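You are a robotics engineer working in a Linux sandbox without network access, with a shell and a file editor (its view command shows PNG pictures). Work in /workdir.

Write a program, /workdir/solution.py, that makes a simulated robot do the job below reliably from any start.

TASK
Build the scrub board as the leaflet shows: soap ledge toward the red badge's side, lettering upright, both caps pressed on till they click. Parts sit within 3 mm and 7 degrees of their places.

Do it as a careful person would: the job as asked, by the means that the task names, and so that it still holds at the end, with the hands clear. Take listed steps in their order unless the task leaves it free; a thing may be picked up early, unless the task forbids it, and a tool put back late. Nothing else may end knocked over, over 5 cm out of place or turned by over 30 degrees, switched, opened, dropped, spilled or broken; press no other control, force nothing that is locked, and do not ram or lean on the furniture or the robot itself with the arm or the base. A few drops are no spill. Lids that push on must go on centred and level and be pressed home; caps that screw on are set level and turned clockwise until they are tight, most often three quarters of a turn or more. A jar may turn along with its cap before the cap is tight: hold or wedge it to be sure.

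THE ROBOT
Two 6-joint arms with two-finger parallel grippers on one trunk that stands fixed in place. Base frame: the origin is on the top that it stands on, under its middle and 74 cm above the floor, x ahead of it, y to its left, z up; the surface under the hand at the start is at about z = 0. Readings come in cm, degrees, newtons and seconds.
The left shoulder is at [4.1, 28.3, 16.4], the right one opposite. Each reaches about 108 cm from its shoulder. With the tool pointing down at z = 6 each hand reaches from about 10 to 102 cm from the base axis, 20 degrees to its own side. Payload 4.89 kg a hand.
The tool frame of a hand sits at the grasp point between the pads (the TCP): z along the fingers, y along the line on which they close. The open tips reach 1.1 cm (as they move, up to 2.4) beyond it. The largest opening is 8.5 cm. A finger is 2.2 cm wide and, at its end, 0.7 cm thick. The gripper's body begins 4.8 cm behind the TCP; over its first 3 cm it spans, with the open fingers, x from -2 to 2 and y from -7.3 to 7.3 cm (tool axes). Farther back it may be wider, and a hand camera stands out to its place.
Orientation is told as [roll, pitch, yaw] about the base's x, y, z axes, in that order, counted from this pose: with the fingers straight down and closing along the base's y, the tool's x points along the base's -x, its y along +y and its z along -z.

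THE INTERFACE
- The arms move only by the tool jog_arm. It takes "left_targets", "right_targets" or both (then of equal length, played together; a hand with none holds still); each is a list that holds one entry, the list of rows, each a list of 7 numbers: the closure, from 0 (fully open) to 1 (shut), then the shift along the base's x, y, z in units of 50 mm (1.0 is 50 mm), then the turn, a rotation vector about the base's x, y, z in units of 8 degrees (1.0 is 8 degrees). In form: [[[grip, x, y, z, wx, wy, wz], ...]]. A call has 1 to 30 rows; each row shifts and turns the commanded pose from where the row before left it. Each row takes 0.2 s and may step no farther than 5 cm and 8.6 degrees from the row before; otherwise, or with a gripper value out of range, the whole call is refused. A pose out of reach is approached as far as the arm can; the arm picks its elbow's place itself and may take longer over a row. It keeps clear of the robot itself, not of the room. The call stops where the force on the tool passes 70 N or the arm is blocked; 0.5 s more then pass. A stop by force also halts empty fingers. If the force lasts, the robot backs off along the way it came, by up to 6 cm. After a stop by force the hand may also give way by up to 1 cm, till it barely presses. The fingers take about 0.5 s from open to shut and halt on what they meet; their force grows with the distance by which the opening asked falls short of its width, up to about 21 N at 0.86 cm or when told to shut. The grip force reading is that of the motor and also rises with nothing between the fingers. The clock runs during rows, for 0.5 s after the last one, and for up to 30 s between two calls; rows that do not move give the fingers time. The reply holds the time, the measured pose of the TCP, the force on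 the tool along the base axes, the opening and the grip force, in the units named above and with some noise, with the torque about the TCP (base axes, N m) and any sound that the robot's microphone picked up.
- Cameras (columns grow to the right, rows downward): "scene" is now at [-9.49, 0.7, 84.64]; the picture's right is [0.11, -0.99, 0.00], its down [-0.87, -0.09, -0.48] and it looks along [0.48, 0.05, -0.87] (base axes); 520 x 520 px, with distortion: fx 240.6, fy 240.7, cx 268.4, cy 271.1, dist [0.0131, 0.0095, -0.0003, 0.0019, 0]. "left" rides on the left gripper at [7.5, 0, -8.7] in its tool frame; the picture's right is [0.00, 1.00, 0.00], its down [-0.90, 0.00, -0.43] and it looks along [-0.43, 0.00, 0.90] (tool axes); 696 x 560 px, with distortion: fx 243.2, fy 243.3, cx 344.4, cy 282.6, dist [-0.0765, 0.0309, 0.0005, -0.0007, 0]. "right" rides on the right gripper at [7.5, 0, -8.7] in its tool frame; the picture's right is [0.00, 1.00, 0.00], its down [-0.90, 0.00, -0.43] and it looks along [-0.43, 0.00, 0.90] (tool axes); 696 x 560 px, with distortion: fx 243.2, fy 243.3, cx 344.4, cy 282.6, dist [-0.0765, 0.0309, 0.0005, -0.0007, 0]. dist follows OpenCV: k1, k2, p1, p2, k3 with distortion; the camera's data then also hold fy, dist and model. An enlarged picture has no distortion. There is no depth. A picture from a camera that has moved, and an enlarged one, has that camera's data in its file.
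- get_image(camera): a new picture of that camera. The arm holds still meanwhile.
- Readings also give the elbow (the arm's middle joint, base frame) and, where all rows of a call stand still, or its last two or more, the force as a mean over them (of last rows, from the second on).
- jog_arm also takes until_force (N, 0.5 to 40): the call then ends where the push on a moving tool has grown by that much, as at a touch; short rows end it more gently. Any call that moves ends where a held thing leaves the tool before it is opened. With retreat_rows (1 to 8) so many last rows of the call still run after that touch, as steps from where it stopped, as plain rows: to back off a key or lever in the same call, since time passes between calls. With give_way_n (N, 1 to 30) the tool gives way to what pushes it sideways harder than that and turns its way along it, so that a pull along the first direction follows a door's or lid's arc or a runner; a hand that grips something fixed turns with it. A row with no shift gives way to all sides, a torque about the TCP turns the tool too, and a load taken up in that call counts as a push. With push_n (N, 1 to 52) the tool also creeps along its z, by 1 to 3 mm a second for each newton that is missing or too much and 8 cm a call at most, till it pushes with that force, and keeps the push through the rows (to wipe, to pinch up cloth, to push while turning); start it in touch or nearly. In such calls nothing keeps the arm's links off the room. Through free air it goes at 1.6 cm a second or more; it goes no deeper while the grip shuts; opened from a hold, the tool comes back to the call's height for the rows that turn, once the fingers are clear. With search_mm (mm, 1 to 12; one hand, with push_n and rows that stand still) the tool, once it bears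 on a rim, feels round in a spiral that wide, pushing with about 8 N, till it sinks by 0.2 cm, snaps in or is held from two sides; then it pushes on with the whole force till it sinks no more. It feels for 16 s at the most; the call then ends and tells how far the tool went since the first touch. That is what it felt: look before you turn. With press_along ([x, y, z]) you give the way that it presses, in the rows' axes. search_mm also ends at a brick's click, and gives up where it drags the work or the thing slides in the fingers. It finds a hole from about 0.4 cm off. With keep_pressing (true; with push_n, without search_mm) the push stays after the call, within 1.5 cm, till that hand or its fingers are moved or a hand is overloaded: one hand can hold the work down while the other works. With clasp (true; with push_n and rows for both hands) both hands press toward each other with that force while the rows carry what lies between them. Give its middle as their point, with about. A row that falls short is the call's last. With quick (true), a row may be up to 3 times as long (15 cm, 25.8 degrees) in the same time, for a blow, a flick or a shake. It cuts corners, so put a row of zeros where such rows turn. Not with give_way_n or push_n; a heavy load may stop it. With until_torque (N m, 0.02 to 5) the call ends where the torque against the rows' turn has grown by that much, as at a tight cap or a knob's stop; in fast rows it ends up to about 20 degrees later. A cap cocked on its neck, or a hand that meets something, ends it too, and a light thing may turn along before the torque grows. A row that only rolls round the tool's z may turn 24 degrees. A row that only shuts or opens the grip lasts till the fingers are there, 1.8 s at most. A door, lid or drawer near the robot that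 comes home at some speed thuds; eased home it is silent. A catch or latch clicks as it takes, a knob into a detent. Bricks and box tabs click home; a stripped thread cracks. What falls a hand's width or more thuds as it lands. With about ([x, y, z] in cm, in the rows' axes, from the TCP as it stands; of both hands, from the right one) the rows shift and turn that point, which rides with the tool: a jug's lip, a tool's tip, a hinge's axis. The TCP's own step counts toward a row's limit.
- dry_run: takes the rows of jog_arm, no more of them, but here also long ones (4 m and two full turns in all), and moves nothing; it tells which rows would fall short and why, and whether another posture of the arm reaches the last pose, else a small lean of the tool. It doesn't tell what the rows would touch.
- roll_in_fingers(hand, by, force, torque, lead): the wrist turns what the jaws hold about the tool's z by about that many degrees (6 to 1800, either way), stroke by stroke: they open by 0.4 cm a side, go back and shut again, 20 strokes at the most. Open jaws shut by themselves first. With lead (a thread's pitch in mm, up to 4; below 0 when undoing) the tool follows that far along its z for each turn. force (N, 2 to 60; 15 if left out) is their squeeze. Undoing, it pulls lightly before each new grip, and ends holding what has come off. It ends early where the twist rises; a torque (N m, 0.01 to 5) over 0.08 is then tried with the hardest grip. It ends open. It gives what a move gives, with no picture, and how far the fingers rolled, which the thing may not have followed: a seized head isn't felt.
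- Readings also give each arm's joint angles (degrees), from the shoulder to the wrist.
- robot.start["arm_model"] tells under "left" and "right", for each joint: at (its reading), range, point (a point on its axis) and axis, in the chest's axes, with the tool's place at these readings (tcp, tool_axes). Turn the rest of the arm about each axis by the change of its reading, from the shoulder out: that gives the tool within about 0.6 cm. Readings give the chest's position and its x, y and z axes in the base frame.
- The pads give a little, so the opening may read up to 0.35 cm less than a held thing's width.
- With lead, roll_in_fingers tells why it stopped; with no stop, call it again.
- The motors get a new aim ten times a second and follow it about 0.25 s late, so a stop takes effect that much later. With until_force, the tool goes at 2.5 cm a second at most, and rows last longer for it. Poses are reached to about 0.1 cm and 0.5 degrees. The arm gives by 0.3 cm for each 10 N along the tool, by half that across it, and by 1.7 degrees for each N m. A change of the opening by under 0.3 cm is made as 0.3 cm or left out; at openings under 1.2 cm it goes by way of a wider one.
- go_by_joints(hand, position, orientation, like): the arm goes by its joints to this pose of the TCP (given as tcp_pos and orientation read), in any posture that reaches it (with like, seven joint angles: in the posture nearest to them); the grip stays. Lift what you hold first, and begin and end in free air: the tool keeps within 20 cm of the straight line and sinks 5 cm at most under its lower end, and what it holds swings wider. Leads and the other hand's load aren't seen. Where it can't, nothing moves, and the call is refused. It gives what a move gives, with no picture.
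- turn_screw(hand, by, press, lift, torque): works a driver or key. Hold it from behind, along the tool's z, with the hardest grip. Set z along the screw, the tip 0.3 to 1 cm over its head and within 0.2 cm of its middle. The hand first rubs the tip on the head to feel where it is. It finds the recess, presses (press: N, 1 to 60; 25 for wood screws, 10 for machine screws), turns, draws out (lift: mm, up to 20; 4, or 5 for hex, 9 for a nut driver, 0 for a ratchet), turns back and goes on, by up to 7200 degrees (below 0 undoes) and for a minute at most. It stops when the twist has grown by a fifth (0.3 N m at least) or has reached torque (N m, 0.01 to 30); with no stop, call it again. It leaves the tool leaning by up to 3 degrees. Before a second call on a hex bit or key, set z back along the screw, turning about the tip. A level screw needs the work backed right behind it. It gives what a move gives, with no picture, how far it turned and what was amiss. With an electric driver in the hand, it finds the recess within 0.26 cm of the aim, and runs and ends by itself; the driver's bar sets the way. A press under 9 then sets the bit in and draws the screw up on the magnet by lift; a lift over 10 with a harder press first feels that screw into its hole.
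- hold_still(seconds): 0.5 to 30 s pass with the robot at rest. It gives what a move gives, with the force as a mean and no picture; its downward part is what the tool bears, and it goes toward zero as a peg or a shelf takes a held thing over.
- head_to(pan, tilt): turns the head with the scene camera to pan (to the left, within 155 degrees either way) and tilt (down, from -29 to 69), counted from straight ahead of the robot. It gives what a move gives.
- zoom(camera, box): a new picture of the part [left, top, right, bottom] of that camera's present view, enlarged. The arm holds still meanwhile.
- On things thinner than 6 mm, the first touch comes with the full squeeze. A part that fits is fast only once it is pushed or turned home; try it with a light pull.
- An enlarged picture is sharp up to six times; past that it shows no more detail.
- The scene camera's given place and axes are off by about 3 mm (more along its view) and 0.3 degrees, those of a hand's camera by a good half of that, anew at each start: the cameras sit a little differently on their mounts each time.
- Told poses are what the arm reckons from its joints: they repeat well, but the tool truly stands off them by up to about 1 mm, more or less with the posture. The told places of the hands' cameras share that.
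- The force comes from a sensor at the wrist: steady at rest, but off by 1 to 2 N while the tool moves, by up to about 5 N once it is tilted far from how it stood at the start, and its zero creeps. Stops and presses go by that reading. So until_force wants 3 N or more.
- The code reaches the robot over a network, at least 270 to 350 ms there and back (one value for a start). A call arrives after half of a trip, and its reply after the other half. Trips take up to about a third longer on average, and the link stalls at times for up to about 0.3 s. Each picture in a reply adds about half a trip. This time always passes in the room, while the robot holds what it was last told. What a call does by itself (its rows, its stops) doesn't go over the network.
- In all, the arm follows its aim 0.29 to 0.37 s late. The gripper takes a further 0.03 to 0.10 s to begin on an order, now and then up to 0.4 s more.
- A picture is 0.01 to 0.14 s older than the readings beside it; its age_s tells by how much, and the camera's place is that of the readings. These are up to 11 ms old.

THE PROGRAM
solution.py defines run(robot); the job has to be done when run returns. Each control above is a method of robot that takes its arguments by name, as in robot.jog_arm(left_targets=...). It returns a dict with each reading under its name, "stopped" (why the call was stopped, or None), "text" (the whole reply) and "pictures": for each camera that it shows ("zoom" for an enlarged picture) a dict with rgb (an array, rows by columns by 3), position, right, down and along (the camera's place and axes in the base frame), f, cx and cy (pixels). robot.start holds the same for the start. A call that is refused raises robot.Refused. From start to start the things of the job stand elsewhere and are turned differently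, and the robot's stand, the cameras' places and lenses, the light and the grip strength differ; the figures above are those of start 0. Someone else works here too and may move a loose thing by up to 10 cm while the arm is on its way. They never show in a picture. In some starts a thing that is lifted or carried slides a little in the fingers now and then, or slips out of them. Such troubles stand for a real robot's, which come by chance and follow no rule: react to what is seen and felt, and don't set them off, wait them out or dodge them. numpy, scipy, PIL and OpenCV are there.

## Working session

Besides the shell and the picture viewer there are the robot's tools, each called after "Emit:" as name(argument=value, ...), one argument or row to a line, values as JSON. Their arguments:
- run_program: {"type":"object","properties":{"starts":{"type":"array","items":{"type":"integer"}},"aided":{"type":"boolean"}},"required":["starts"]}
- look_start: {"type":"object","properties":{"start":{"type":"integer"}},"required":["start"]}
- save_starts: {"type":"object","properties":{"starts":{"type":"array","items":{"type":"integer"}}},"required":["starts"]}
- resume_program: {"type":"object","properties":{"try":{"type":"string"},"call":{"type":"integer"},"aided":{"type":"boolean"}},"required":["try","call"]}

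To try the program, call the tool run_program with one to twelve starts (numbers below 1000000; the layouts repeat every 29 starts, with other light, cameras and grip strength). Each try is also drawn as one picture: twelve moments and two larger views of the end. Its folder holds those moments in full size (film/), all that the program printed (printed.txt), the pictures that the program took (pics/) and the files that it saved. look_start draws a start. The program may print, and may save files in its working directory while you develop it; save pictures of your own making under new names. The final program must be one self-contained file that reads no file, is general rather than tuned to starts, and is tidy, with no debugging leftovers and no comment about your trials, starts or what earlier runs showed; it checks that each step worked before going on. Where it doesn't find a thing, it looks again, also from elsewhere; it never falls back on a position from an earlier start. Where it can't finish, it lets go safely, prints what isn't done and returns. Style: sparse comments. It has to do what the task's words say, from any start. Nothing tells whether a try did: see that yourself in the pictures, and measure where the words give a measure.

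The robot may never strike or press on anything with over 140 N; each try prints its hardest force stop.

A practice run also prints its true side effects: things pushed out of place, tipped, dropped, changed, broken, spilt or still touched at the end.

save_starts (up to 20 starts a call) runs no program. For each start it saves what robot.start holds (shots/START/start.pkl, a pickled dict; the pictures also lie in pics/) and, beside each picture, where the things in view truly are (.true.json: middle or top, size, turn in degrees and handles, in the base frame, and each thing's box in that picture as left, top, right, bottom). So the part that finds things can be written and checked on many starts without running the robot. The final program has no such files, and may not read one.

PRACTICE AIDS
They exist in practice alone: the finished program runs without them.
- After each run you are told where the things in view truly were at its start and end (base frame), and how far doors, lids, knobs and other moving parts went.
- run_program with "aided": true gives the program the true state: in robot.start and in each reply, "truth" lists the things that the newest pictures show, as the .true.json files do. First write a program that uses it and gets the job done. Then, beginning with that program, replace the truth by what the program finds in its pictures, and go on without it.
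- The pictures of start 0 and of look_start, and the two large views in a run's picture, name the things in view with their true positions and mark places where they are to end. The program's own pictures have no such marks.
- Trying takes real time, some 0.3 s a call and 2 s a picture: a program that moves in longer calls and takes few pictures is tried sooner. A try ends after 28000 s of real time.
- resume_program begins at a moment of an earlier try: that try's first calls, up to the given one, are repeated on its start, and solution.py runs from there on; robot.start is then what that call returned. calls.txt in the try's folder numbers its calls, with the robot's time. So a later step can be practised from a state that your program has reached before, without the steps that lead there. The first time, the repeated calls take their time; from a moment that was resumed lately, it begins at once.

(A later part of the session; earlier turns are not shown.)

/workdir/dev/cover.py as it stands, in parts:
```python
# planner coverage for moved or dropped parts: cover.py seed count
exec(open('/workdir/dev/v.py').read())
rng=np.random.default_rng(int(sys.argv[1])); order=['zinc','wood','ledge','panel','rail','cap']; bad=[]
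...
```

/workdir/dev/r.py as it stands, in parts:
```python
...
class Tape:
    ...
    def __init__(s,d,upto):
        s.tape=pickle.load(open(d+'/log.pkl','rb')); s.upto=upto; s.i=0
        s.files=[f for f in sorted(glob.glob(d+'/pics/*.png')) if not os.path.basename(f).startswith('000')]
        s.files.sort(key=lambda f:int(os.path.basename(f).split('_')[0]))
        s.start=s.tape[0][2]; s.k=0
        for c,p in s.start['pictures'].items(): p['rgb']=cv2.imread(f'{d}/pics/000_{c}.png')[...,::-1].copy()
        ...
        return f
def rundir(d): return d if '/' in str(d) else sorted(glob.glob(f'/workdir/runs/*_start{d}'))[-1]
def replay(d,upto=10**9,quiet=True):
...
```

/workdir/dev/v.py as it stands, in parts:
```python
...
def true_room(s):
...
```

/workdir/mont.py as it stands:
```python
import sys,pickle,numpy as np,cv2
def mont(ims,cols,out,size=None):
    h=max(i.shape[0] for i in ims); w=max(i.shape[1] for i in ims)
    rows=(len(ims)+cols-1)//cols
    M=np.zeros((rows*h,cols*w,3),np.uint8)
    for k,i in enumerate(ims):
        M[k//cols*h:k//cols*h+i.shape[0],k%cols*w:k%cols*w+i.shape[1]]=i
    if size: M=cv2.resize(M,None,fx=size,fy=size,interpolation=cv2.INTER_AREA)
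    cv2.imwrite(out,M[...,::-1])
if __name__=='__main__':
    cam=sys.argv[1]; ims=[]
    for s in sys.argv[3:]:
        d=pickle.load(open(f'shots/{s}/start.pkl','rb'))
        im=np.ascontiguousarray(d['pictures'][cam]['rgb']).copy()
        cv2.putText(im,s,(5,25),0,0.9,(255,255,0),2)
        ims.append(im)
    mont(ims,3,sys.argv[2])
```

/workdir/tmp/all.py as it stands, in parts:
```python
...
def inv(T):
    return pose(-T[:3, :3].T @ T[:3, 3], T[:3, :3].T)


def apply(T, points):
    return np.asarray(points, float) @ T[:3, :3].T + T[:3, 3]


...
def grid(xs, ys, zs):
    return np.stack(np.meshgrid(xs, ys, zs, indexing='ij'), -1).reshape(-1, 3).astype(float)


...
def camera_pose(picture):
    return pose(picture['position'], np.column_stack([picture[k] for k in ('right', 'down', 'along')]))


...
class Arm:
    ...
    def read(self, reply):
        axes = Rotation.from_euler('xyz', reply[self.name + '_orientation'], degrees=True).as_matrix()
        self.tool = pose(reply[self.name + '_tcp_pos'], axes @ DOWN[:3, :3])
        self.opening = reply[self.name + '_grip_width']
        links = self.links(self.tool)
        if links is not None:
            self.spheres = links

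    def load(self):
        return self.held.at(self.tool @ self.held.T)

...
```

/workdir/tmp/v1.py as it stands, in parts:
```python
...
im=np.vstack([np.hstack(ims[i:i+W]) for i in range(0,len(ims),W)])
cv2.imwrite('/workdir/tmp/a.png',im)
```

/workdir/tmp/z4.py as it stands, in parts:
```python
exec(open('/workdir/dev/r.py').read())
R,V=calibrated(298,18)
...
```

Emit:
run_program(
  starts=[449,450,451,453,457,458,460,461,462,443,447,454],
)

```text
start 449: the program ran to its end; ended at 1291 s after 520 calls; force stops 0; side effects: none; picture: runs/022_start449/film.png
truly, at the start (base frame, cm): scrub board frame middle [50.9, 15.7, 13.6], turned -176.0 degrees; zinc slat middle [16.6, 28.9, 1.0], turned -65.0 degrees; zinc slat middle [32.9, -9.1, 1.9], turned -89.0 degrees; zinc slat middle [37.8, 42.7, 1.9], turned 92.0 degrees; zinc slat middle [27.3, -9.2, 1.9], turned -89.0 degrees; wooden slat middle [31.9, 37.1, 1.9], turned -110.0 degrees; wooden slat middle [38.5, -9.0, 1.9], turned -89.0 degrees; wooden slat middle [43.3, 39.1, 1.9], turned -102.0 degrees; soap ledge middle [46.4, -8.9, 1.9], turned -89.0 degrees; head panel middle [48.5, 35.6, 3.1], turned -89.0 degrees; crown rail middle [16.1, 8.9, 0.7], turned 64.0 degrees; dowel cap middle [34.8, 15.2, 2.0], turned -176.0 degrees; dowel cap middle [43.5, 27.6, 2.0], turned 101.0 degrees; scrubber parts board middle [37.8, 13.2, 0.9], turned -89.0 degrees; scrub board leaflet middle [63.2, -17.2, 13.3], turned -91.0 degrees
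truly, at the end (base frame, cm): scrub board frame middle [50.9, 15.7, 13.6], turned -176.0 degrees; zinc slat middle [50.8, 15.7, 9.1], turned 4.0 degrees; zinc slat middle [50.9, 15.8, 11.1], turned 4.0 degrees; zinc slat middle [50.5, 15.7, 7.1], turned -176.0 degrees; zinc slat middle [50.6, 15.7, 5.1], turned -176.0 degrees; wooden slat middle [51.0, 15.8, 13.1], turned -176.0 degrees; wooden slat middle [51.0, 15.8, 15.1], turned -176.0 degrees; wooden slat middle [51.1, 15.8, 17.0], turned 4.0 degrees; soap ledge middle [51.0, 17.0, 19.0], turned -176.0 degrees; head panel middle [51.4, 15.8, 21.6], turned -176.0 degrees; crown rail middle [51.6, 15.8, 24.8], turned -176.0 degrees; dowel cap middle [60.7, 16.4, 26.1], turned -172.0 degrees; dowel cap middle [42.5, 15.1, 27.0], turned 74.0 degrees; folded orange t-shirt middle [35.1, 74.0, 3.1], turned -89.0 degrees; scrub board leaflet middle [63.2, -17.2, 13.3], turned -91.0 degrees
Step 1: the zinc is no longer where it was.
Step 4: no zinc can be picked up.
Step 4: no zinc can be picked up.
The scrub board is built.
cpu 220 MB 494

start 450: the program ran to its end; ended at 1088 s after 435 calls; force stops 0; side effects: none; picture: runs/022_start450/film.png
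truly, at the start (base frame, cm): scrub board frame middle [47.7, 5.7, 13.6], turned -163.0 degrees; zinc slat middle [16.9, 28.9, 1.0], turned 118.0 degrees; zinc slat middle [31.9, -19.2, 1.9], turned -90.0 degrees; zinc slat middle [37.1, 25.2, 1.9], turned -90.0 degrees; zinc slat middle [26.3, -19.2, 1.9], turned -90.0 degrees; wooden slat middle [31.2, 27.8, 1.9], turned 84.0 degrees; wooden slat middle [37.5, -19.2, 1.9], turned -90.0 degrees; wooden slat middle [42.5, 25.2, 1.9], turned -90.0 degrees; soap ledge middle [45.4, -19.2, 1.9], turned -90.0 degrees; head panel middle [48.1, 25.2, 3.1], turned -90.0 degrees; crown rail middle [17.6, -6.6, 0.7], turned 75.0 degrees; dowel cap middle [31.5, 6.0, 2.0], turned -90.0 degrees; dowel cap middle [30.1, -3.3, 2.0], turned -180.0 degrees; scrubber parts board middle [37.1, 3.0, 0.9], turned -90.0 degrees
truly, at the end (base frame, cm): scrub board frame middle [47.7, 5.7, 13.6], turned -163.0 degrees; zinc slat middle [47.6, 5.7, 11.1], turned -163.0 degrees; zinc slat middle [47.5, 5.7, 9.1], turned -163.0 degrees; zinc slat middle [47.3, 5.6, 5.1], turned 17.0 degrees; zinc slat middle [47.3, 5.6, 7.1], turned -163.0 degrees; wooden slat middle [47.7, 5.7, 13.1], turned 17.0 degrees; wooden slat middle [47.8, 5.7, 15.0], turned -163.0 degrees; wooden slat middle [47.8, 5.8, 17.0], turned 17.0 degrees; soap ledge middle [47.6, 6.9, 19.0], turned -163.0 degrees; head panel middle [48.1, 5.8, 21.6], turned 17.0 degrees; crown rail middle [48.2, 5.9, 24.8], turned 17.0 degrees; dowel cap middle [39.6, 3.2, 27.0], turned -104.0 degrees; dowel cap middle [57.0, 8.6, 26.1], turned -178.0 degrees; scrub board leaflet middle [63.4, -30.2, 13.3], turned -94.0 degrees
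Step 1: the grip on the zinc failed.
The scrub board is built.
cpu 183 MB 501

start 451: the program ran to its end; ended at 933 s after 389 calls; force stops 0; side effects: none; picture: runs/022_start451/film.png
truly, at the start (base frame, cm): scrub board frame middle [37.5, 2.9, 14.0], turned -90.0 degrees; zinc slat middle [17.2, 18.7, 1.0], turned 85.0 degrees; zinc slat middle [32.4, -19.3, 1.9], turned -90.0 degrees; zinc slat middle [37.2, 28.8, 1.9], turned 106.0 degrees; zinc slat middle [26.8, -19.3, 1.9], turned -90.0 degrees; wooden slat middle [31.9, 25.1, 1.9], turned -90.0 degrees; wooden slat middle [38.0, -19.3, 1.9], turned -90.0 degrees; wooden slat middle [42.7, 25.2, 1.9], turned -90.0 degrees; soap ledge middle [45.9, -19.2, 1.9], turned -90.0 degrees; head panel middle [53.6, 27.7, 1.2], turned -128.0 degrees; crown rail middle [15.7, -2.5, 0.7], turned 104.0 degrees; dowel cap middle [50.7, -0.8, 2.0], turned -64.0 degrees; dowel cap middle [31.9, -0.1, 2.0], turned -90.0 degrees; scrubber parts board middle [37.5, 2.9, 0.9], turned -90.0 degrees
truly, at the end (base frame, cm): scrub board frame middle [37.5, 2.9, 14.0], turned -90.0 degrees; zinc slat middle [37.5, 3.0, 7.5], turned 91.0 degrees; zinc slat middle [37.4, 3.0, 11.5], turned -89.0 degrees; zinc slat middle [37.5, 3.0, 5.5], turned 91.0 degrees; zinc slat middle [37.4, 3.0, 9.5], turned -90.0 degrees; wooden slat middle [37.4, 3.0, 17.5], turned -90.0 degrees; wooden slat middle [37.5, 2.9, 15.5], turned -90.0 degrees; wooden slat middle [37.5, 2.9, 13.5], turned -90.0 degrees; soap ledge middle [36.3, 2.9, 19.4], turned -90.0 degrees; head panel middle [37.4, 2.9, 22.1], turned -90.0 degrees; crown rail middle [37.5, 2.9, 25.2], turned -90.0 degrees; dowel cap middle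 [37.5, -6.2, 27.0], turned -64.0 degrees; dowel cap middle [37.4, 12.1, 27.0], turned -29.0 degrees; scrub board leaflet middle [64.2, -30.0, 13.3], turned -90.0 degrees
The scrub board is built.
cpu 118 MB 341

start 453: the program ran to its end; ended at 938 s after 361 calls; force stops 0; side effects: none; picture: runs/022_start453/film.png
truly, at the start (base frame, cm): scrub board frame middle [32.1, 8.0, 14.0], turned -90.0 degrees; zinc slat middle [21.3, 30.2, 1.9], turned -90.0 degrees; zinc slat middle [26.9, -14.2, 1.9], turned -90.0 degrees; zinc slat middle [32.1, 30.2, 1.9], turned -90.0 degrees; zinc slat middle [21.3, -14.2, 1.9], turned -90.0 degrees; wooden slat middle [27.2, 37.3, 1.9], turned 78.0 degrees; wooden slat middle [32.5, -14.2, 1.9], turned -90.0 degrees; wooden slat middle [47.2, 13.8, 1.0], turned 87.0 degrees; soap ledge middle [40.4, -14.2, 1.9], turned -90.0 degrees; head panel middle [43.1, 30.2, 3.1], turned -90.0 degrees; crown rail middle [19.5, 6.0, 1.6], turned -100.0 degrees; dowel cap middle [26.5, 11.0, 2.0], turned -90.0 degrees; dowel cap middle [26.5, 5.0, 2.0], turned -90.0 degrees; filter board middle [55.0, 3.0, 68.5], turned -90.0 degrees; scrap tray middle [55.0, 25.5, 70.4], turned -90.0 degrees; scrub board leaflet middle [59.9, -26.6, 13.3], turned -90.0 degrees
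truly, at the end (base frame, cm): scrub board frame middle [32.1, 8.0, 14.0], turned -90.0 degrees; zinc slat middle [32.1, 8.0, 11.5], turned -89.0 degrees; zinc slat middle [32.2, 8.1, 7.5], turned -89.0 degrees; zinc slat middle [32.1, 8.0, 9.5], turned 90.0 degrees; zinc slat middle [32.1, 8.1, 5.5], turned -89.0 degrees; wooden slat middle [32.1, 8.1, 17.5], turned 90.0 degrees; wooden slat middle [32.1, 8.1, 13.5], turned -90.0 degrees; wooden slat middle [32.1, 8.0, 15.5], turned 91.0 degrees; soap ledge middle [31.0, 8.1, 19.4], turned -90.0 degrees; head panel middle [32.1, 8.0, 22.1], turned 90.0 degrees; crown rail middle [32.1, 8.1, 25.2], turned -89.0 degrees; dowel cap middle [32.2, -1.1, 27.0], turned -90.0 degrees; dowel cap middle [32.1, 17.2, 27.0], turned -90.0 degrees; scrub board leaflet middle [59.9, -26.6, 13.3], turned -90.0 degrees; folded orange t-shirt middle [30.1, 69.0, 3.1], turned -89.0 degrees; folded orange t-shirt middle [31.1, 69.4, 1.0], turned -91.0 degrees
The scrub board is built.
cpu 153 MB 342

start 457: the program ran to its end; ended at 1851 s after 770 calls; force stops 0; side effects: none; picture: runs/022_start457/film.png
truly, at the start (base frame, cm): scrub board frame middle [32.1, 8.0, 14.0], turned -90.0 degrees; zinc slat middle [10.3, 22.3, 1.0], turned 150.0 degrees; zinc slat middle [26.9, -14.2, 1.9], turned -90.0 degrees; zinc slat middle [32.1, 30.2, 1.9], turned -90.0 degrees; zinc slat middle [21.3, -14.2, 1.9], turned -90.0 degrees; wooden slat middle [26.7, 30.2, 1.9], turned -90.0 degrees; wooden slat middle [32.5, -14.2, 1.9], turned -90.0 degrees; wooden slat middle [38.1, 27.9, 1.9], turned -104.0 degrees; soap ledge middle [40.4, -14.2, 1.9], turned -90.0 degrees; head panel middle [43.1,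 30.2, 3.1], turned -90.0 degrees; crown rail middle [21.1, 8.0, 1.6], turned -90.0 degrees; dowel cap middle [43.3, 14.6, 2.0], turned -92.0 degrees; dowel cap middle [43.9, -3.2, 2.0], turned 42.0 degrees; scrub board leaflet middle [57.2, -18.9, 13.3], turned -89.0 degrees; scrubber parts board middle [32.1, 8.0, 0.9], turned -90.0 degrees
truly, at the end (base frame, cm): scrub board frame middle [32.1, 8.0, 14.0], turned -90.0 degrees; zinc slat middle [32.1, 8.1, 11.5], turned 90.0 degrees; zinc slat middle [32.1, 8.0, 7.5], turned -90.0 degrees; zinc slat middle [32.1, 8.0, 9.5], turned 90.0 degrees; zinc slat middle [32.1, 8.1, 5.5], turned -90.0 degrees; wooden slat middle [32.1, 8.0, 15.5], turned -90.0 degrees; wooden slat middle [32.1, 8.0, 13.5], turned -90.0 degrees; wooden slat middle [32.1, 7.9, 17.5], turned 90.0 degrees; soap ledge middle [30.9, 8.0, 19.4], turned -90.0 degrees; head panel middle [32.1, 8.0, 22.1], turned 90.0 degrees; crown rail middle [32.1, 8.0, 25.2], turned -90.0 degrees; dowel cap middle [32.1, -1.2, 27.0], turned 122.0 degrees; dowel cap middle [32.1, 17.1, 27.0], turned 72.0 degrees; folded orange t-shirt middle [30.1, 69.0, 3.1], turned -89.0 degrees; scrub board leaflet middle [57.2, -18.9, 13.3], turned -89.0 degrees
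Step 4: the zinc slipped out.
Step 4: the zinc is not where it was.
Step 4: the grip on the zinc failed.
Step 4: no room to turn the zinc.
Step 10: the rail slipped out.
Step 11: the cap is not in its seat.
The scrub board is built.
cpu 281 MB 507

start 458: the program ran to its end; ended at 1020 s after 424 calls; force stops 0; side effects: none; picture: runs/022_start458/film.png
truly, at the start (base frame, cm): scrub board frame middle [32.1, 8.0, 14.0], turned -90.0 degrees; zinc slat middle [17.9, 23.5, 1.8], turned -117.0 degrees; zinc slat middle [26.9, -14.2, 1.9], turned -90.0 degrees; zinc slat middle [32.1, 30.2, 1.9], turned -90.0 degrees; zinc slat middle [21.3, -14.2, 1.9], turned -90.0 degrees; wooden slat middle [26.7, 30.2, 1.9], turned -90.0 degrees; wooden slat middle [32.5, -14.2, 1.9], turned -90.0 degrees; wooden slat middle [38.6, 33.6, 1.9], turned -76.0 degrees; soap ledge middle [40.4, -14.2, 1.9], turned -90.0 degrees; head panel middle [45.5, 32.9, 3.1], turned 95.0 degrees; crown rail middle [13.0, -5.5, 0.7], turned -68.0 degrees; dowel cap middle [16.3, 10.2, 1.1], turned -105.0 degrees; dowel cap middle [42.0, 6.8, 2.0], turned -178.0 degrees; scrub board leaflet middle [59.5, -25.1, 13.3], turned -91.0 degrees; black peg middle [55.7, 64.0, 0.8], turned -82.0 degrees; scrubber parts board middle [32.1, 8.0, 0.9], turned -90.0 degrees
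truly, at the end (base frame, cm): scrub board frame middle [32.1, 8.0, 14.0], turned -90.0 degrees; zinc slat middle [32.1, 8.0, 11.5], turned -90.0 degrees; zinc slat middle [32.1, 8.0, 7.5], turned -90.0 degrees; zinc slat middle [32.1, 8.1, 9.5], turned 90.0 degrees; zinc slat middle [32.1, 8.1, 5.5], turned -90.0 degrees; wooden slat middle [32.1, 8.0, 17.5], turned -90.0 degrees; wooden slat middle [32.1, 8.0, 15.5], turned -90.0 degrees; wooden slat middle [32.1, 7.9, 13.5], turned 90.0 degrees; soap ledge middle [31.0, 7.9, 19.4], turned -90.0 degrees; head panel middle [32.1, 7.9, 22.1], turned -90.0 degrees; crown rail middle [32.1, 7.9, 25.2], turned -90.0 degrees; dowel cap middle [32.1, 17.1, 27.0], turned 160.0 degrees; dowel cap middle [32.1, -1.2, 27.0], turned -178.0 degrees; scrub board leaflet middle [59.5, -25.1, 13.3], turned -91.0 degrees; folded orange t-shirt middle [30.1, 69.0, 3.1], turned -89.0 degrees; folded orange t-shirt middle [31.1, 69.4, 1.0], turned -91.0 degrees
Step 2: the zinc is no longer where it was.
The scrub board is built.
cpu 126 MB 497

start 460: the program ran to its end; ended at 1282 s after 509 calls; force stops 0; side effects: none; picture: runs/022_start460/film.png
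truly, at the start (base frame, cm): scrub board frame middle [46.8, 5.1, 13.6], turned 3.0 degrees; zinc slat middle [19.7, 29.5, 1.0], turned -90.0 degrees; zinc slat middle [31.9, -19.2, 1.9], turned -90.0 degrees; zinc slat middle [28.8, 34.7, 1.9], turned -91.0 degrees; zinc slat middle [26.3, -19.2, 1.9], turned -90.0 degrees; wooden slat middle [31.7, 25.2, 1.9], turned -90.0 degrees; wooden slat middle [37.5, -19.2, 1.9], turned -90.0 degrees; wooden slat middle [42.5, 25.2, 1.9], turned -90.0 degrees; soap ledge middle [45.4, -19.2, 1.9], turned -90.0 degrees; head panel middle [53.6, 22.7, 0.6], turned 84.0 degrees; crown rail middle [15.7, -3.8, 0.7], turned 67.0 degrees; dowel cap middle [31.5, 6.0, 2.0], turned -90.0 degrees; dowel cap middle [31.5, 0.0, 2.0], turned -90.0 degrees; scrap tray middle [60.0, 20.5, 70.4], turned -90.0 degrees; filter board middle [60.0, -2.0, 68.5], turned -90.0 degrees; scrubber parts board middle [37.1, 3.0, 0.9], turned -90.0 degrees
truly, at the end (base frame, cm): scrub board frame middle [46.9, 5.2, 13.6], turned 2.0 degrees; zinc slat middle [46.7, 5.1, 9.1], turned 2.0 degrees; zinc slat middle [46.5, 5.2, 5.1], turned -178.0 degrees; zinc slat middle [46.8, 5.1, 11.1], turned 2.0 degrees; zinc slat middle [46.6, 5.2, 7.1], turned -178.0 degrees; wooden slat middle [47.0, 5.1, 17.0], turned 2.0 degrees; wooden slat middle [47.0, 5.2, 15.1], turned -178.0 degrees; wooden slat middle [46.9, 5.1, 13.1], turned 2.0 degrees; soap ledge middle [47.3, 4.0, 19.0], turned 2.0 degrees; head panel middle [47.3, 5.2, 21.6], turned -178.0 degrees; crown rail middle [47.5, 5.1, 24.8], turned 2.0 degrees; dowel cap middle [38.4, 4.8, 27.0], turned -64.0 degrees; dowel cap middle [56.7, 5.6, 26.1], turned -118.0 degrees; folded orange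 t-shirt middle [35.1, 64.0, 3.1], turned -89.0 degrees; scrub board leaflet middle [63.1, -33.5, 13.3], turned -90.0 degrees; folded orange t-shirt middle [36.1, 64.4, 1.0], turned -91.0 degrees
Step 9: the panel slipped out.
Step 12: the cap is no longer where it was.
The scrub board is built.
cpu 195 MB 543

start 461: the program ran to its end; ended at 900 s after 371 calls; force stops 0; side effects: none; picture: runs/022_start461/film.png
truly, at the start (base frame, cm): scrub board frame middle [37.1, 3.0, 14.0], turned -90.0 degrees; zinc slat middle [26.1, 26.6, 1.9], turned 98.0 degrees; zinc slat middle [31.9, -19.2, 1.9], turned -90.0 degrees; zinc slat middle [37.1, 25.2, 1.9], turned -90.0 degrees; zinc slat middle [26.3, -19.2, 1.9], turned -90.0 degrees; wooden slat middle [31.7, 25.2, 1.9], turned -90.0 degrees; wooden slat middle [37.5, -19.2, 1.9], turned -90.0 degrees; wooden slat middle [42.7, 29.8, 1.9], turned -105.0 degrees; soap ledge middle [45.4, -19.2, 1.9], turned -90.0 degrees; head panel middle [54.3, 28.4, 0.6], turned -96.0 degrees; crown rail middle [26.1, 3.0, 1.6], turned -90.0 degrees; dowel cap middle [31.5, 6.0, 2.0], turned -90.0 degrees; dowel cap middle [49.7, -8.5, 2.0], turned -167.0 degrees; scrubber parts board middle [37.1, 3.0, 0.9], turned -90.0 degrees; scrub board leaflet middle [63.7, -27.5, 13.3], turned -89.0 degrees
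truly, at the end (base frame, cm): scrub board frame middle [37.1, 3.0, 14.0], turned -90.0 degrees; zinc slat middle [37.1, 3.1, 5.5], turned 90.0 degrees; zinc slat middle [37.1, 3.1, 9.5], turned -90.0 degrees; zinc slat middle [37.1, 3.0, 11.5], turned 90.0 degrees; zinc slat middle [37.2, 3.0, 7.5], turned -90.0 degrees; wooden slat middle [37.1, 2.9, 15.5], turned -90.0 degrees; wooden slat middle [37.1, 3.0, 13.5], turned 90.0 degrees; soap ledge middle [36.0, 3.0, 19.4], turned -90.0 degrees; head panel middle [37.1, 3.1, 22.1], turned 90.0 degrees; crown rail middle [37.1, 2.9, 25.2], turned -90.0 degrees; dowel cap middle [37.1, 12.1, 27.0], turned -94.0 degrees; dowel cap middle [37.1, -6.2, 27.0], turned -169.0 degrees; folded orange t-shirt middle [35.1, 64.0, 3.1], turned -89.0 degrees; folded orange t-shirt middle [36.1, 64.4, 1.0], turned -91.0 degrees; scrub board leaflet middle [63.7, -27.5, 13.3], turned -89.0 degrees; black peg middle [60.7, 59.0, 0.8], turned -82.0 degrees
The scrub board is built.
cpu 122 MB 338

start 462: the program ran to its end; ended at 1035 s after 421 calls; force stops 0; side effects: none; picture: runs/022_start462/film.png
truly, at the start (base frame, cm): scrub board frame middle [37.1, 3.0, 14.0], turned -90.0 degrees; zinc slat middle [16.9, 31.5, 1.0], turned -125.0 degrees; zinc slat middle [31.9, -19.2, 1.9], turned -90.0 degrees; zinc slat middle [37.1, 25.2, 1.9], turned -90.0 degrees; zinc slat middle [26.3, -19.2, 1.9], turned -90.0 degrees; wooden slat middle [30.5, 32.2, 1.9], turned 74.0 degrees; wooden slat middle [37.5, -19.2, 1.9], turned -90.0 degrees; wooden slat middle [41.2, 29.9, 1.9], turned 95.0 degrees; soap ledge middle [45.4, -19.2, 1.9], turned -90.0 degrees; head panel middle [46.6, 5.7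, 3.1], turned -93.0 degrees; crown rail middle [16.1, -6.9, 1.2], turned -50.0 degrees; dowel cap middle [31.5, 6.0, 2.0], turned -90.0 degrees; dowel cap middle [31.5, 0.0, 2.0], turned -90.0 degrees; filter board middle [60.0, -2.0, 68.5], turned -90.0 degrees; filter head middle [60.0, -2.0, 77.2], turned -90.0 degrees; clogged cartridge middle [60.1, -22.1, 72.8], turned -69.0 degrees
truly, at the end (base frame, cm): scrub board frame middle [37.1, 3.0, 14.0], turned -90.0 degrees; zinc slat middle [37.1, 2.9, 11.5], turned -90.0 degrees; zinc slat middle [37.1, 3.0, 7.5], turned -90.0 degrees; zinc slat middle [37.1, 3.1, 9.5], turned -90.0 degrees; zinc slat middle [37.1, 3.0, 5.5], turned -90.0 degrees; wooden slat middle [37.0, 3.0, 13.5], turned -90.0 degrees; wooden slat middle [37.1, 2.9, 17.5], turned -90.0 degrees; wooden slat middle [37.1, 3.0, 15.5], turned 90.0 degrees; soap ledge middle [35.9, 3.0, 19.4], turned -90.0 degrees; head panel middle [37.1, 3.0, 22.1], turned -90.0 degrees; crown rail middle [37.1, 3.0, 25.2], turned -90.0 degrees; dowel cap middle [37.1, -6.2, 27.0], turned -90.0 degrees; dowel cap middle [37.1, 12.1, 27.0], turned -91.0 degrees; folded orange t-shirt middle [35.1, 64.0, 3.1], turned -89.0 degrees; folded orange t-shirt middle [36.1, 64.4, 1.0], turned -91.0 degrees; scrub board leaflet middle [64.4, -30.0, 13.3], turned -90.0 degrees
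Step 9: the panel slipped out.
The scrub board is built.
cpu 138 MB 543

start 443: the program ran to its end; ended at 1332 s after 556 calls; force stops 0; side effects: none; picture: runs/022_start443/film.png
truly, at the start (base frame, cm): scrub board frame middle [37.1, 3.0, 14.0], turned -90.0 degrees; zinc slat middle [19.5, 28.5, 1.6], turned -19.0 degrees; zinc slat middle [31.9, -19.2, 1.9], turned -90.0 degrees; zinc slat middle [37.1, 25.2, 1.9], turned -90.0 degrees; zinc slat middle [26.3, -19.2, 1.9], turned -90.0 degrees; wooden slat middle [31.7, 25.2, 1.9], turned -90.0 degrees; wooden slat middle [37.5, -19.2, 1.9], turned -90.0 degrees; wooden slat middle [42.5, 25.2, 1.9], turned -90.0 degrees; soap ledge middle [45.4, -19.2, 1.9], turned -90.0 degrees; head panel middle [50.0, 16.8, 3.1], turned -104.0 degrees; crown rail middle [26.1, 3.0, 1.6], turned -90.0 degrees; dowel cap middle [46.2, 3.4, 2.0], turned 142.0 degrees; dowel cap middle [52.4, -11.3, 1.1], turned 104.0 degrees; scrap tray middle [60.0, 20.5, 70.4], turned -90.0 degrees; filter board middle [60.0, -2.0, 68.5], turned -90.0 degrees; scrubber parts board middle [37.1, 3.0, 0.9], turned -90.0 degrees
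truly, at the end (base frame, cm): scrub board frame middle [37.1, 3.0, 14.0], turned -90.0 degrees; zinc slat middle [37.1, 3.0, 11.5], turned -90.0 degrees; zinc slat middle [37.2, 3.0, 7.5], turned -90.0 degrees; zinc slat middle [37.2, 3.0, 5.5], turned -90.0 degrees; zinc slat middle [37.1, 3.0, 9.5], turned -90.0 degrees; wooden slat middle [37.1, 2.9, 17.5], turned -90.0 degrees; wooden slat middle [37.1, 3.0, 15.5], turned -90.0 degrees; wooden slat middle [37.1, 2.9, 13.5], turned -90.0 degrees; soap ledge middle [36.0, 3.1, 19.4], turned -90.0 degrees; head panel middle [37.1, 3.0, 22.1], turned -90.0 degrees; crown rail middle [37.1, 3.0, 25.2], turned 90.0 degrees; dowel cap middle [37.1, -6.2, 27.0], turned 140.0 degrees; dowel cap middle [37.1, 12.1, 27.0], turned -74.0 degrees; folded orange t-shirt middle [35.1, 64.0, 3.1], turned -89.0 degrees; folded orange t-shirt middle [36.1, 64.4, 1.0], turned -91.0 degrees; scrub board leaflet middle [64.3, -28.5, 13.3], turned -88.0 degrees
Step 12: the cap slipped out.
Step 12: the cap is not seen well in the hand.
Step 12: the cap slipped out.
The scrub board is built.
cpu 177 MB 481

start 447: the program ran to its end; ended at 1275 s after 520 calls; force stops 0; side effects: none; picture: runs/022_start447/film.png
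truly, at the start (base frame, cm): scrub board frame middle [36.2, 4.3, 14.0], turned -91.0 degrees; zinc slat middle [17.0, 30.4, 1.5], turned -157.0 degrees; zinc slat middle [30.7, -17.8, 1.9], turned -91.0 degrees; zinc slat middle [36.5, 26.5, 1.9], turned -91.0 degrees; zinc slat middle [25.1, -17.8, 1.9], turned -91.0 degrees; wooden slat middle [33.2, 24.8, 1.9], turned 85.0 degrees; wooden slat middle [36.3, -17.9, 1.9], turned -91.0 degrees; wooden slat middle [41.9, 26.4, 1.9], turned -91.0 degrees; soap ledge middle [44.3, -18.0, 1.9], turned -91.0 degrees; head panel middle [47.5, 26.3, 3.1], turned -91.0 degrees; crown rail middle [17.1, 1.5, 1.3], turned -177.0 degrees; dowel cap middle [51.0, -15.8, 1.1], turned 97.0 degrees; dowel cap middle [30.6, 1.4, 2.0], turned -91.0 degrees; scrubber parts board middle [36.2, 4.3, 0.9], turned -91.0 degrees; black peg middle [60.7, 59.0, 0.8], turned -82.0 degrees
truly, at the end (base frame, cm): scrub board frame middle [36.2, 4.3, 14.0], turned -91.0 degrees; zinc slat middle [36.2, 4.3, 11.5], turned 89.0 degrees; zinc slat middle [36.2, 4.3, 7.5], turned -91.0 degrees; zinc slat middle [36.2, 4.2, 9.5], turned -91.0 degrees; zinc slat middle [36.2, 4.3, 5.5], turned -91.0 degrees; wooden slat middle [36.2, 4.3, 15.5], turned 89.0 degrees; wooden slat middle [36.2, 4.3, 13.5], turned -91.0 degrees; wooden slat middle [36.2, 4.3, 17.5], turned -91.0 degrees; soap ledge middle [35.1, 4.3, 19.4], turned -91.0 degrees; head panel middle [36.2, 4.2, 22.1], turned -91.0 degrees; crown rail middle [36.2, 4.2, 25.2], turned 90.0 degrees; dowel cap middle [36.1, -4.9, 27.0], turned -104.0 degrees; dowel cap middle [36.3, 13.4, 27.0], turned -92.0 degrees; folded orange t-shirt middle [35.1, 64.0, 3.1], turned -89.0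 degrees; folded orange t-shirt middle [36.1, 64.4, 1.0], turned -91.0 degrees; scrub board leaflet middle [63.9, -31.4, 13.3], turned -93.0 degrees
Step 11: the cap is not seen well in the hand.
The scrub board is built.
cpu 247 MB 477

start 454: the program ran to its end; ended at 979 s after 402 calls; force stops 0; side effects: none; picture: runs/022_start454/film.png
truly, at the start (base frame, cm): scrub board frame middle [37.1, 3.0, 14.0], turned -90.0 degrees; zinc slat middle [19.0, 21.7, 1.6], turned 9.0 degrees; zinc slat middle [31.9, -19.2, 1.9], turned -90.0 degrees; zinc slat middle [37.1, 25.2, 1.9], turned -90.0 degrees; zinc slat middle [26.3, -19.2, 1.9], turned -90.0 degrees; wooden slat middle [31.7, 25.2, 1.9], turned -90.0 degrees; wooden slat middle [37.5, -19.2, 1.9], turned -90.0 degrees; wooden slat middle [40.0, 30.0, 1.9], turned 92.0 degrees; soap ledge middle [45.4, -19.2, 1.9], turned -90.0 degrees; head panel middle [52.0, 20.0, 2.9], turned 46.0 degrees; crown rail middle [22.4, 1.3, 1.4], turned 81.0 degrees; dowel cap middle [50.2, -0.6, 2.0], turned 85.0 degrees; dowel cap middle [31.5, 0.0, 2.0], turned -90.0 degrees; scrub board leaflet middle [62.2, -27.1, 13.3], turned -90.0 degrees; scrubber parts board middle [37.1, 3.0, 0.9], turned -90.0 degrees
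truly, at the end (base frame, cm): scrub board frame middle [37.1, 3.0, 14.0], turned -90.0 degrees; zinc slat middle [37.1, 3.0, 9.5], turned -90.0 degrees; zinc slat middle [37.1, 2.9, 5.5], turned -90.0 degrees; zinc slat middle [37.1, 2.9, 11.5], turned -90.0 degrees; zinc slat middle [37.1, 3.0, 7.5], turned -90.0 degrees; wooden slat middle [37.1, 3.0, 17.5], turned -90.0 degrees; wooden slat middle [37.1, 3.0, 15.5], turned -90.0 degrees; wooden slat middle [37.1, 3.0, 13.5], turned -90.0 degrees; soap ledge middle [36.0, 2.9, 19.4], turned -90.0 degrees; head panel middle [37.1, 2.9, 22.1], turned -90.0 degrees; crown rail middle [37.1, 3.0, 25.2], turned 90.0 degrees; dowel cap middle [37.1, -6.2, 27.0], turned 86.0 degrees; dowel cap middle [37.1, 12.1, 27.0], turned -91.0 degrees; folded orange t-shirt middle [36.1, 64.4, 1.0], turned -91.0 degrees; scrub board leaflet middle [62.2, -27.1, 13.3], turned -90.0 degrees; black peg middle [60.7, 59.0, 0.8], turned -82.0 degrees
Step 6: the wood is no longer where it was.
The scrub board is built.
cpu 149 MB 512
```

```bash
cd /workdir && cat > dev/ends.py <<'E'
# montage of the last pictures that show the whole built board
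exec(open('/workdir/dev/r.py').read())
ims=[]
for d in sorted(glob.glob('/workdir/runs/'+sys.argv[1]+'_start*')):
    a=cv2.imread(d+'/film.png'); a=a[600:]
    a=cv2.resize(a,None,fx=0.7,fy=0.7,interpolation=cv2.INTER_AREA); cv2.putText(a,d.split('start')[-1],(5,40),0,1,(0,255,255),2); ims.append(a)
while len(ims)%2: ims.append(ims[0]*0)
cv2.imwrite('/workdir/tmp/a.png',np.vstack([np.hstack(ims[i:i+2]) for i in range(0,len(ims),2)]))
E
python3 dev/ends.py 022
```

```text
(no output)
```

View /workdir/tmp/a.png

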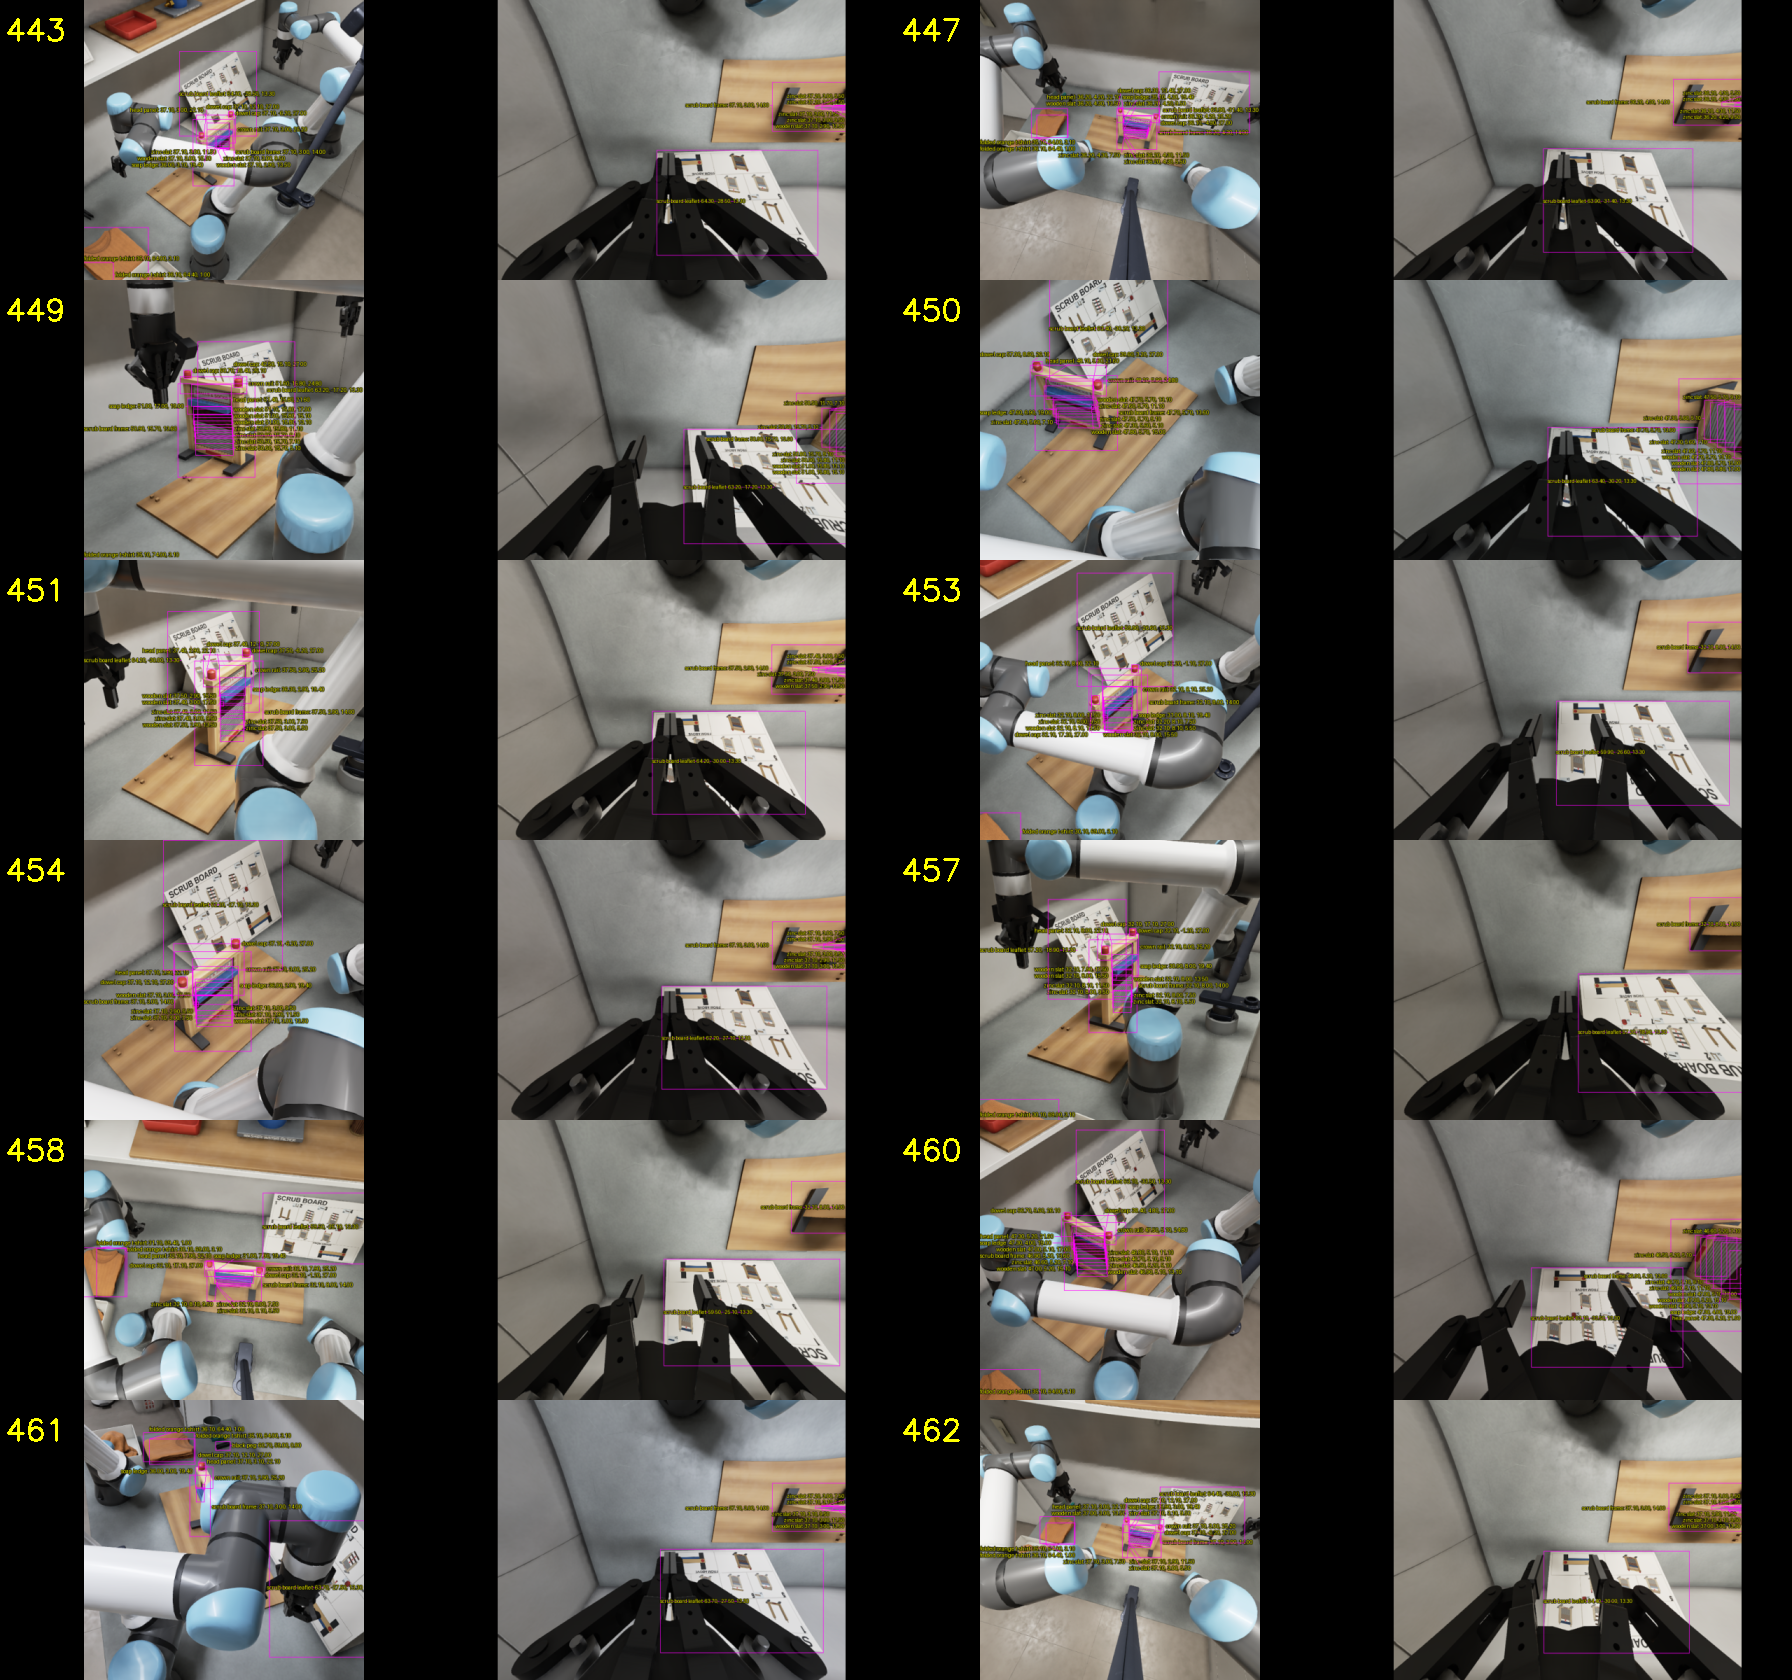

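```bash
cd /workdir && ls runs/022_start461/pics | tail -4; cat runs/022_start461/pics/$(ls runs/022_start461/pics | grep json | tail -1); cat > dev/faces.py <<'E'
# the built board's face, rectified from a try's late pictures
exec(open('/workdir/dev/v.py').read())
ims=[]
for d in sorted(sum((glob.glob('/workdir/runs/'+a+'_start*') for a in sys.argv[1:]),[])):
    s=int(d.split('start')[-1]); F=true_room(s).frame.T
    files=sorted(glob.glob(d+'/pics/*.png'),key=lambda f:int(os.path.basename(f).split('_')[0]))[-26:]
    best=[]
    for f in files:
        j=json.load(open(f[:-4]+'.json')); C=camera_pose(j); eye=apply(inv(F),C[:3,3]); side=np.sign(eye[1])
        G=grid(np.linspace(-11.5,11.5,400)*-side,[0.6*side],np.linspace(28,14,243)); p=apply(inv(C)@F,G)
        uv=p[:,:2]/np.maximum(p[:,2:],0.1); k=j.get('dist',[0]*5); r=np.minimum((uv**2).sum(1),3.5)[:,None]
        px=uv*(1+r*(k[0]+r*k[1]))*j['f']+(j['cx'],j['cy'])
        im=cv2.remap(cv2.imread(f),px.reshape(400,243,2).transpose(1,0,2).astype('f'),None,cv2.INTER_LINEAR)
        face=im[100:142,100:300].astype(float); ray=eye-(0,0,21)
        best.append((((face.mean(2)>60).mean())**6*abs(ray[1])/np.linalg.norm(ray)**3*j['f']**0.3,im))
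    im=max(best,key=lambda b:b[0])[1].copy(); cv2.putText(im,str(s),(5,20),0,0.7,(0,255,255),2); ims.append(im)
while len(ims)%4: ims.append(ims[0]*0)
cv2.imwrite('/workdir/tmp/a.png',np.vstack([np.hstack(ims[i:i+4]) for i in range(0,len(ims),4)]))
E
python3 dev/faces.py 022
```

```text
407_zoom.json
407_zoom.png
413_zoom.json
413_zoom.png
{"position": [23.02, 12.12, 42.27], "right": [-0.0041, 1.0, -0.0028], "down": [0.9012, 0.0049, 0.4335], "along": [0.4335, -0.0007, -0.9012], "f": 1198.0, "cx": 351.8, "cy": -80.9, "age_s": 0.046}
```

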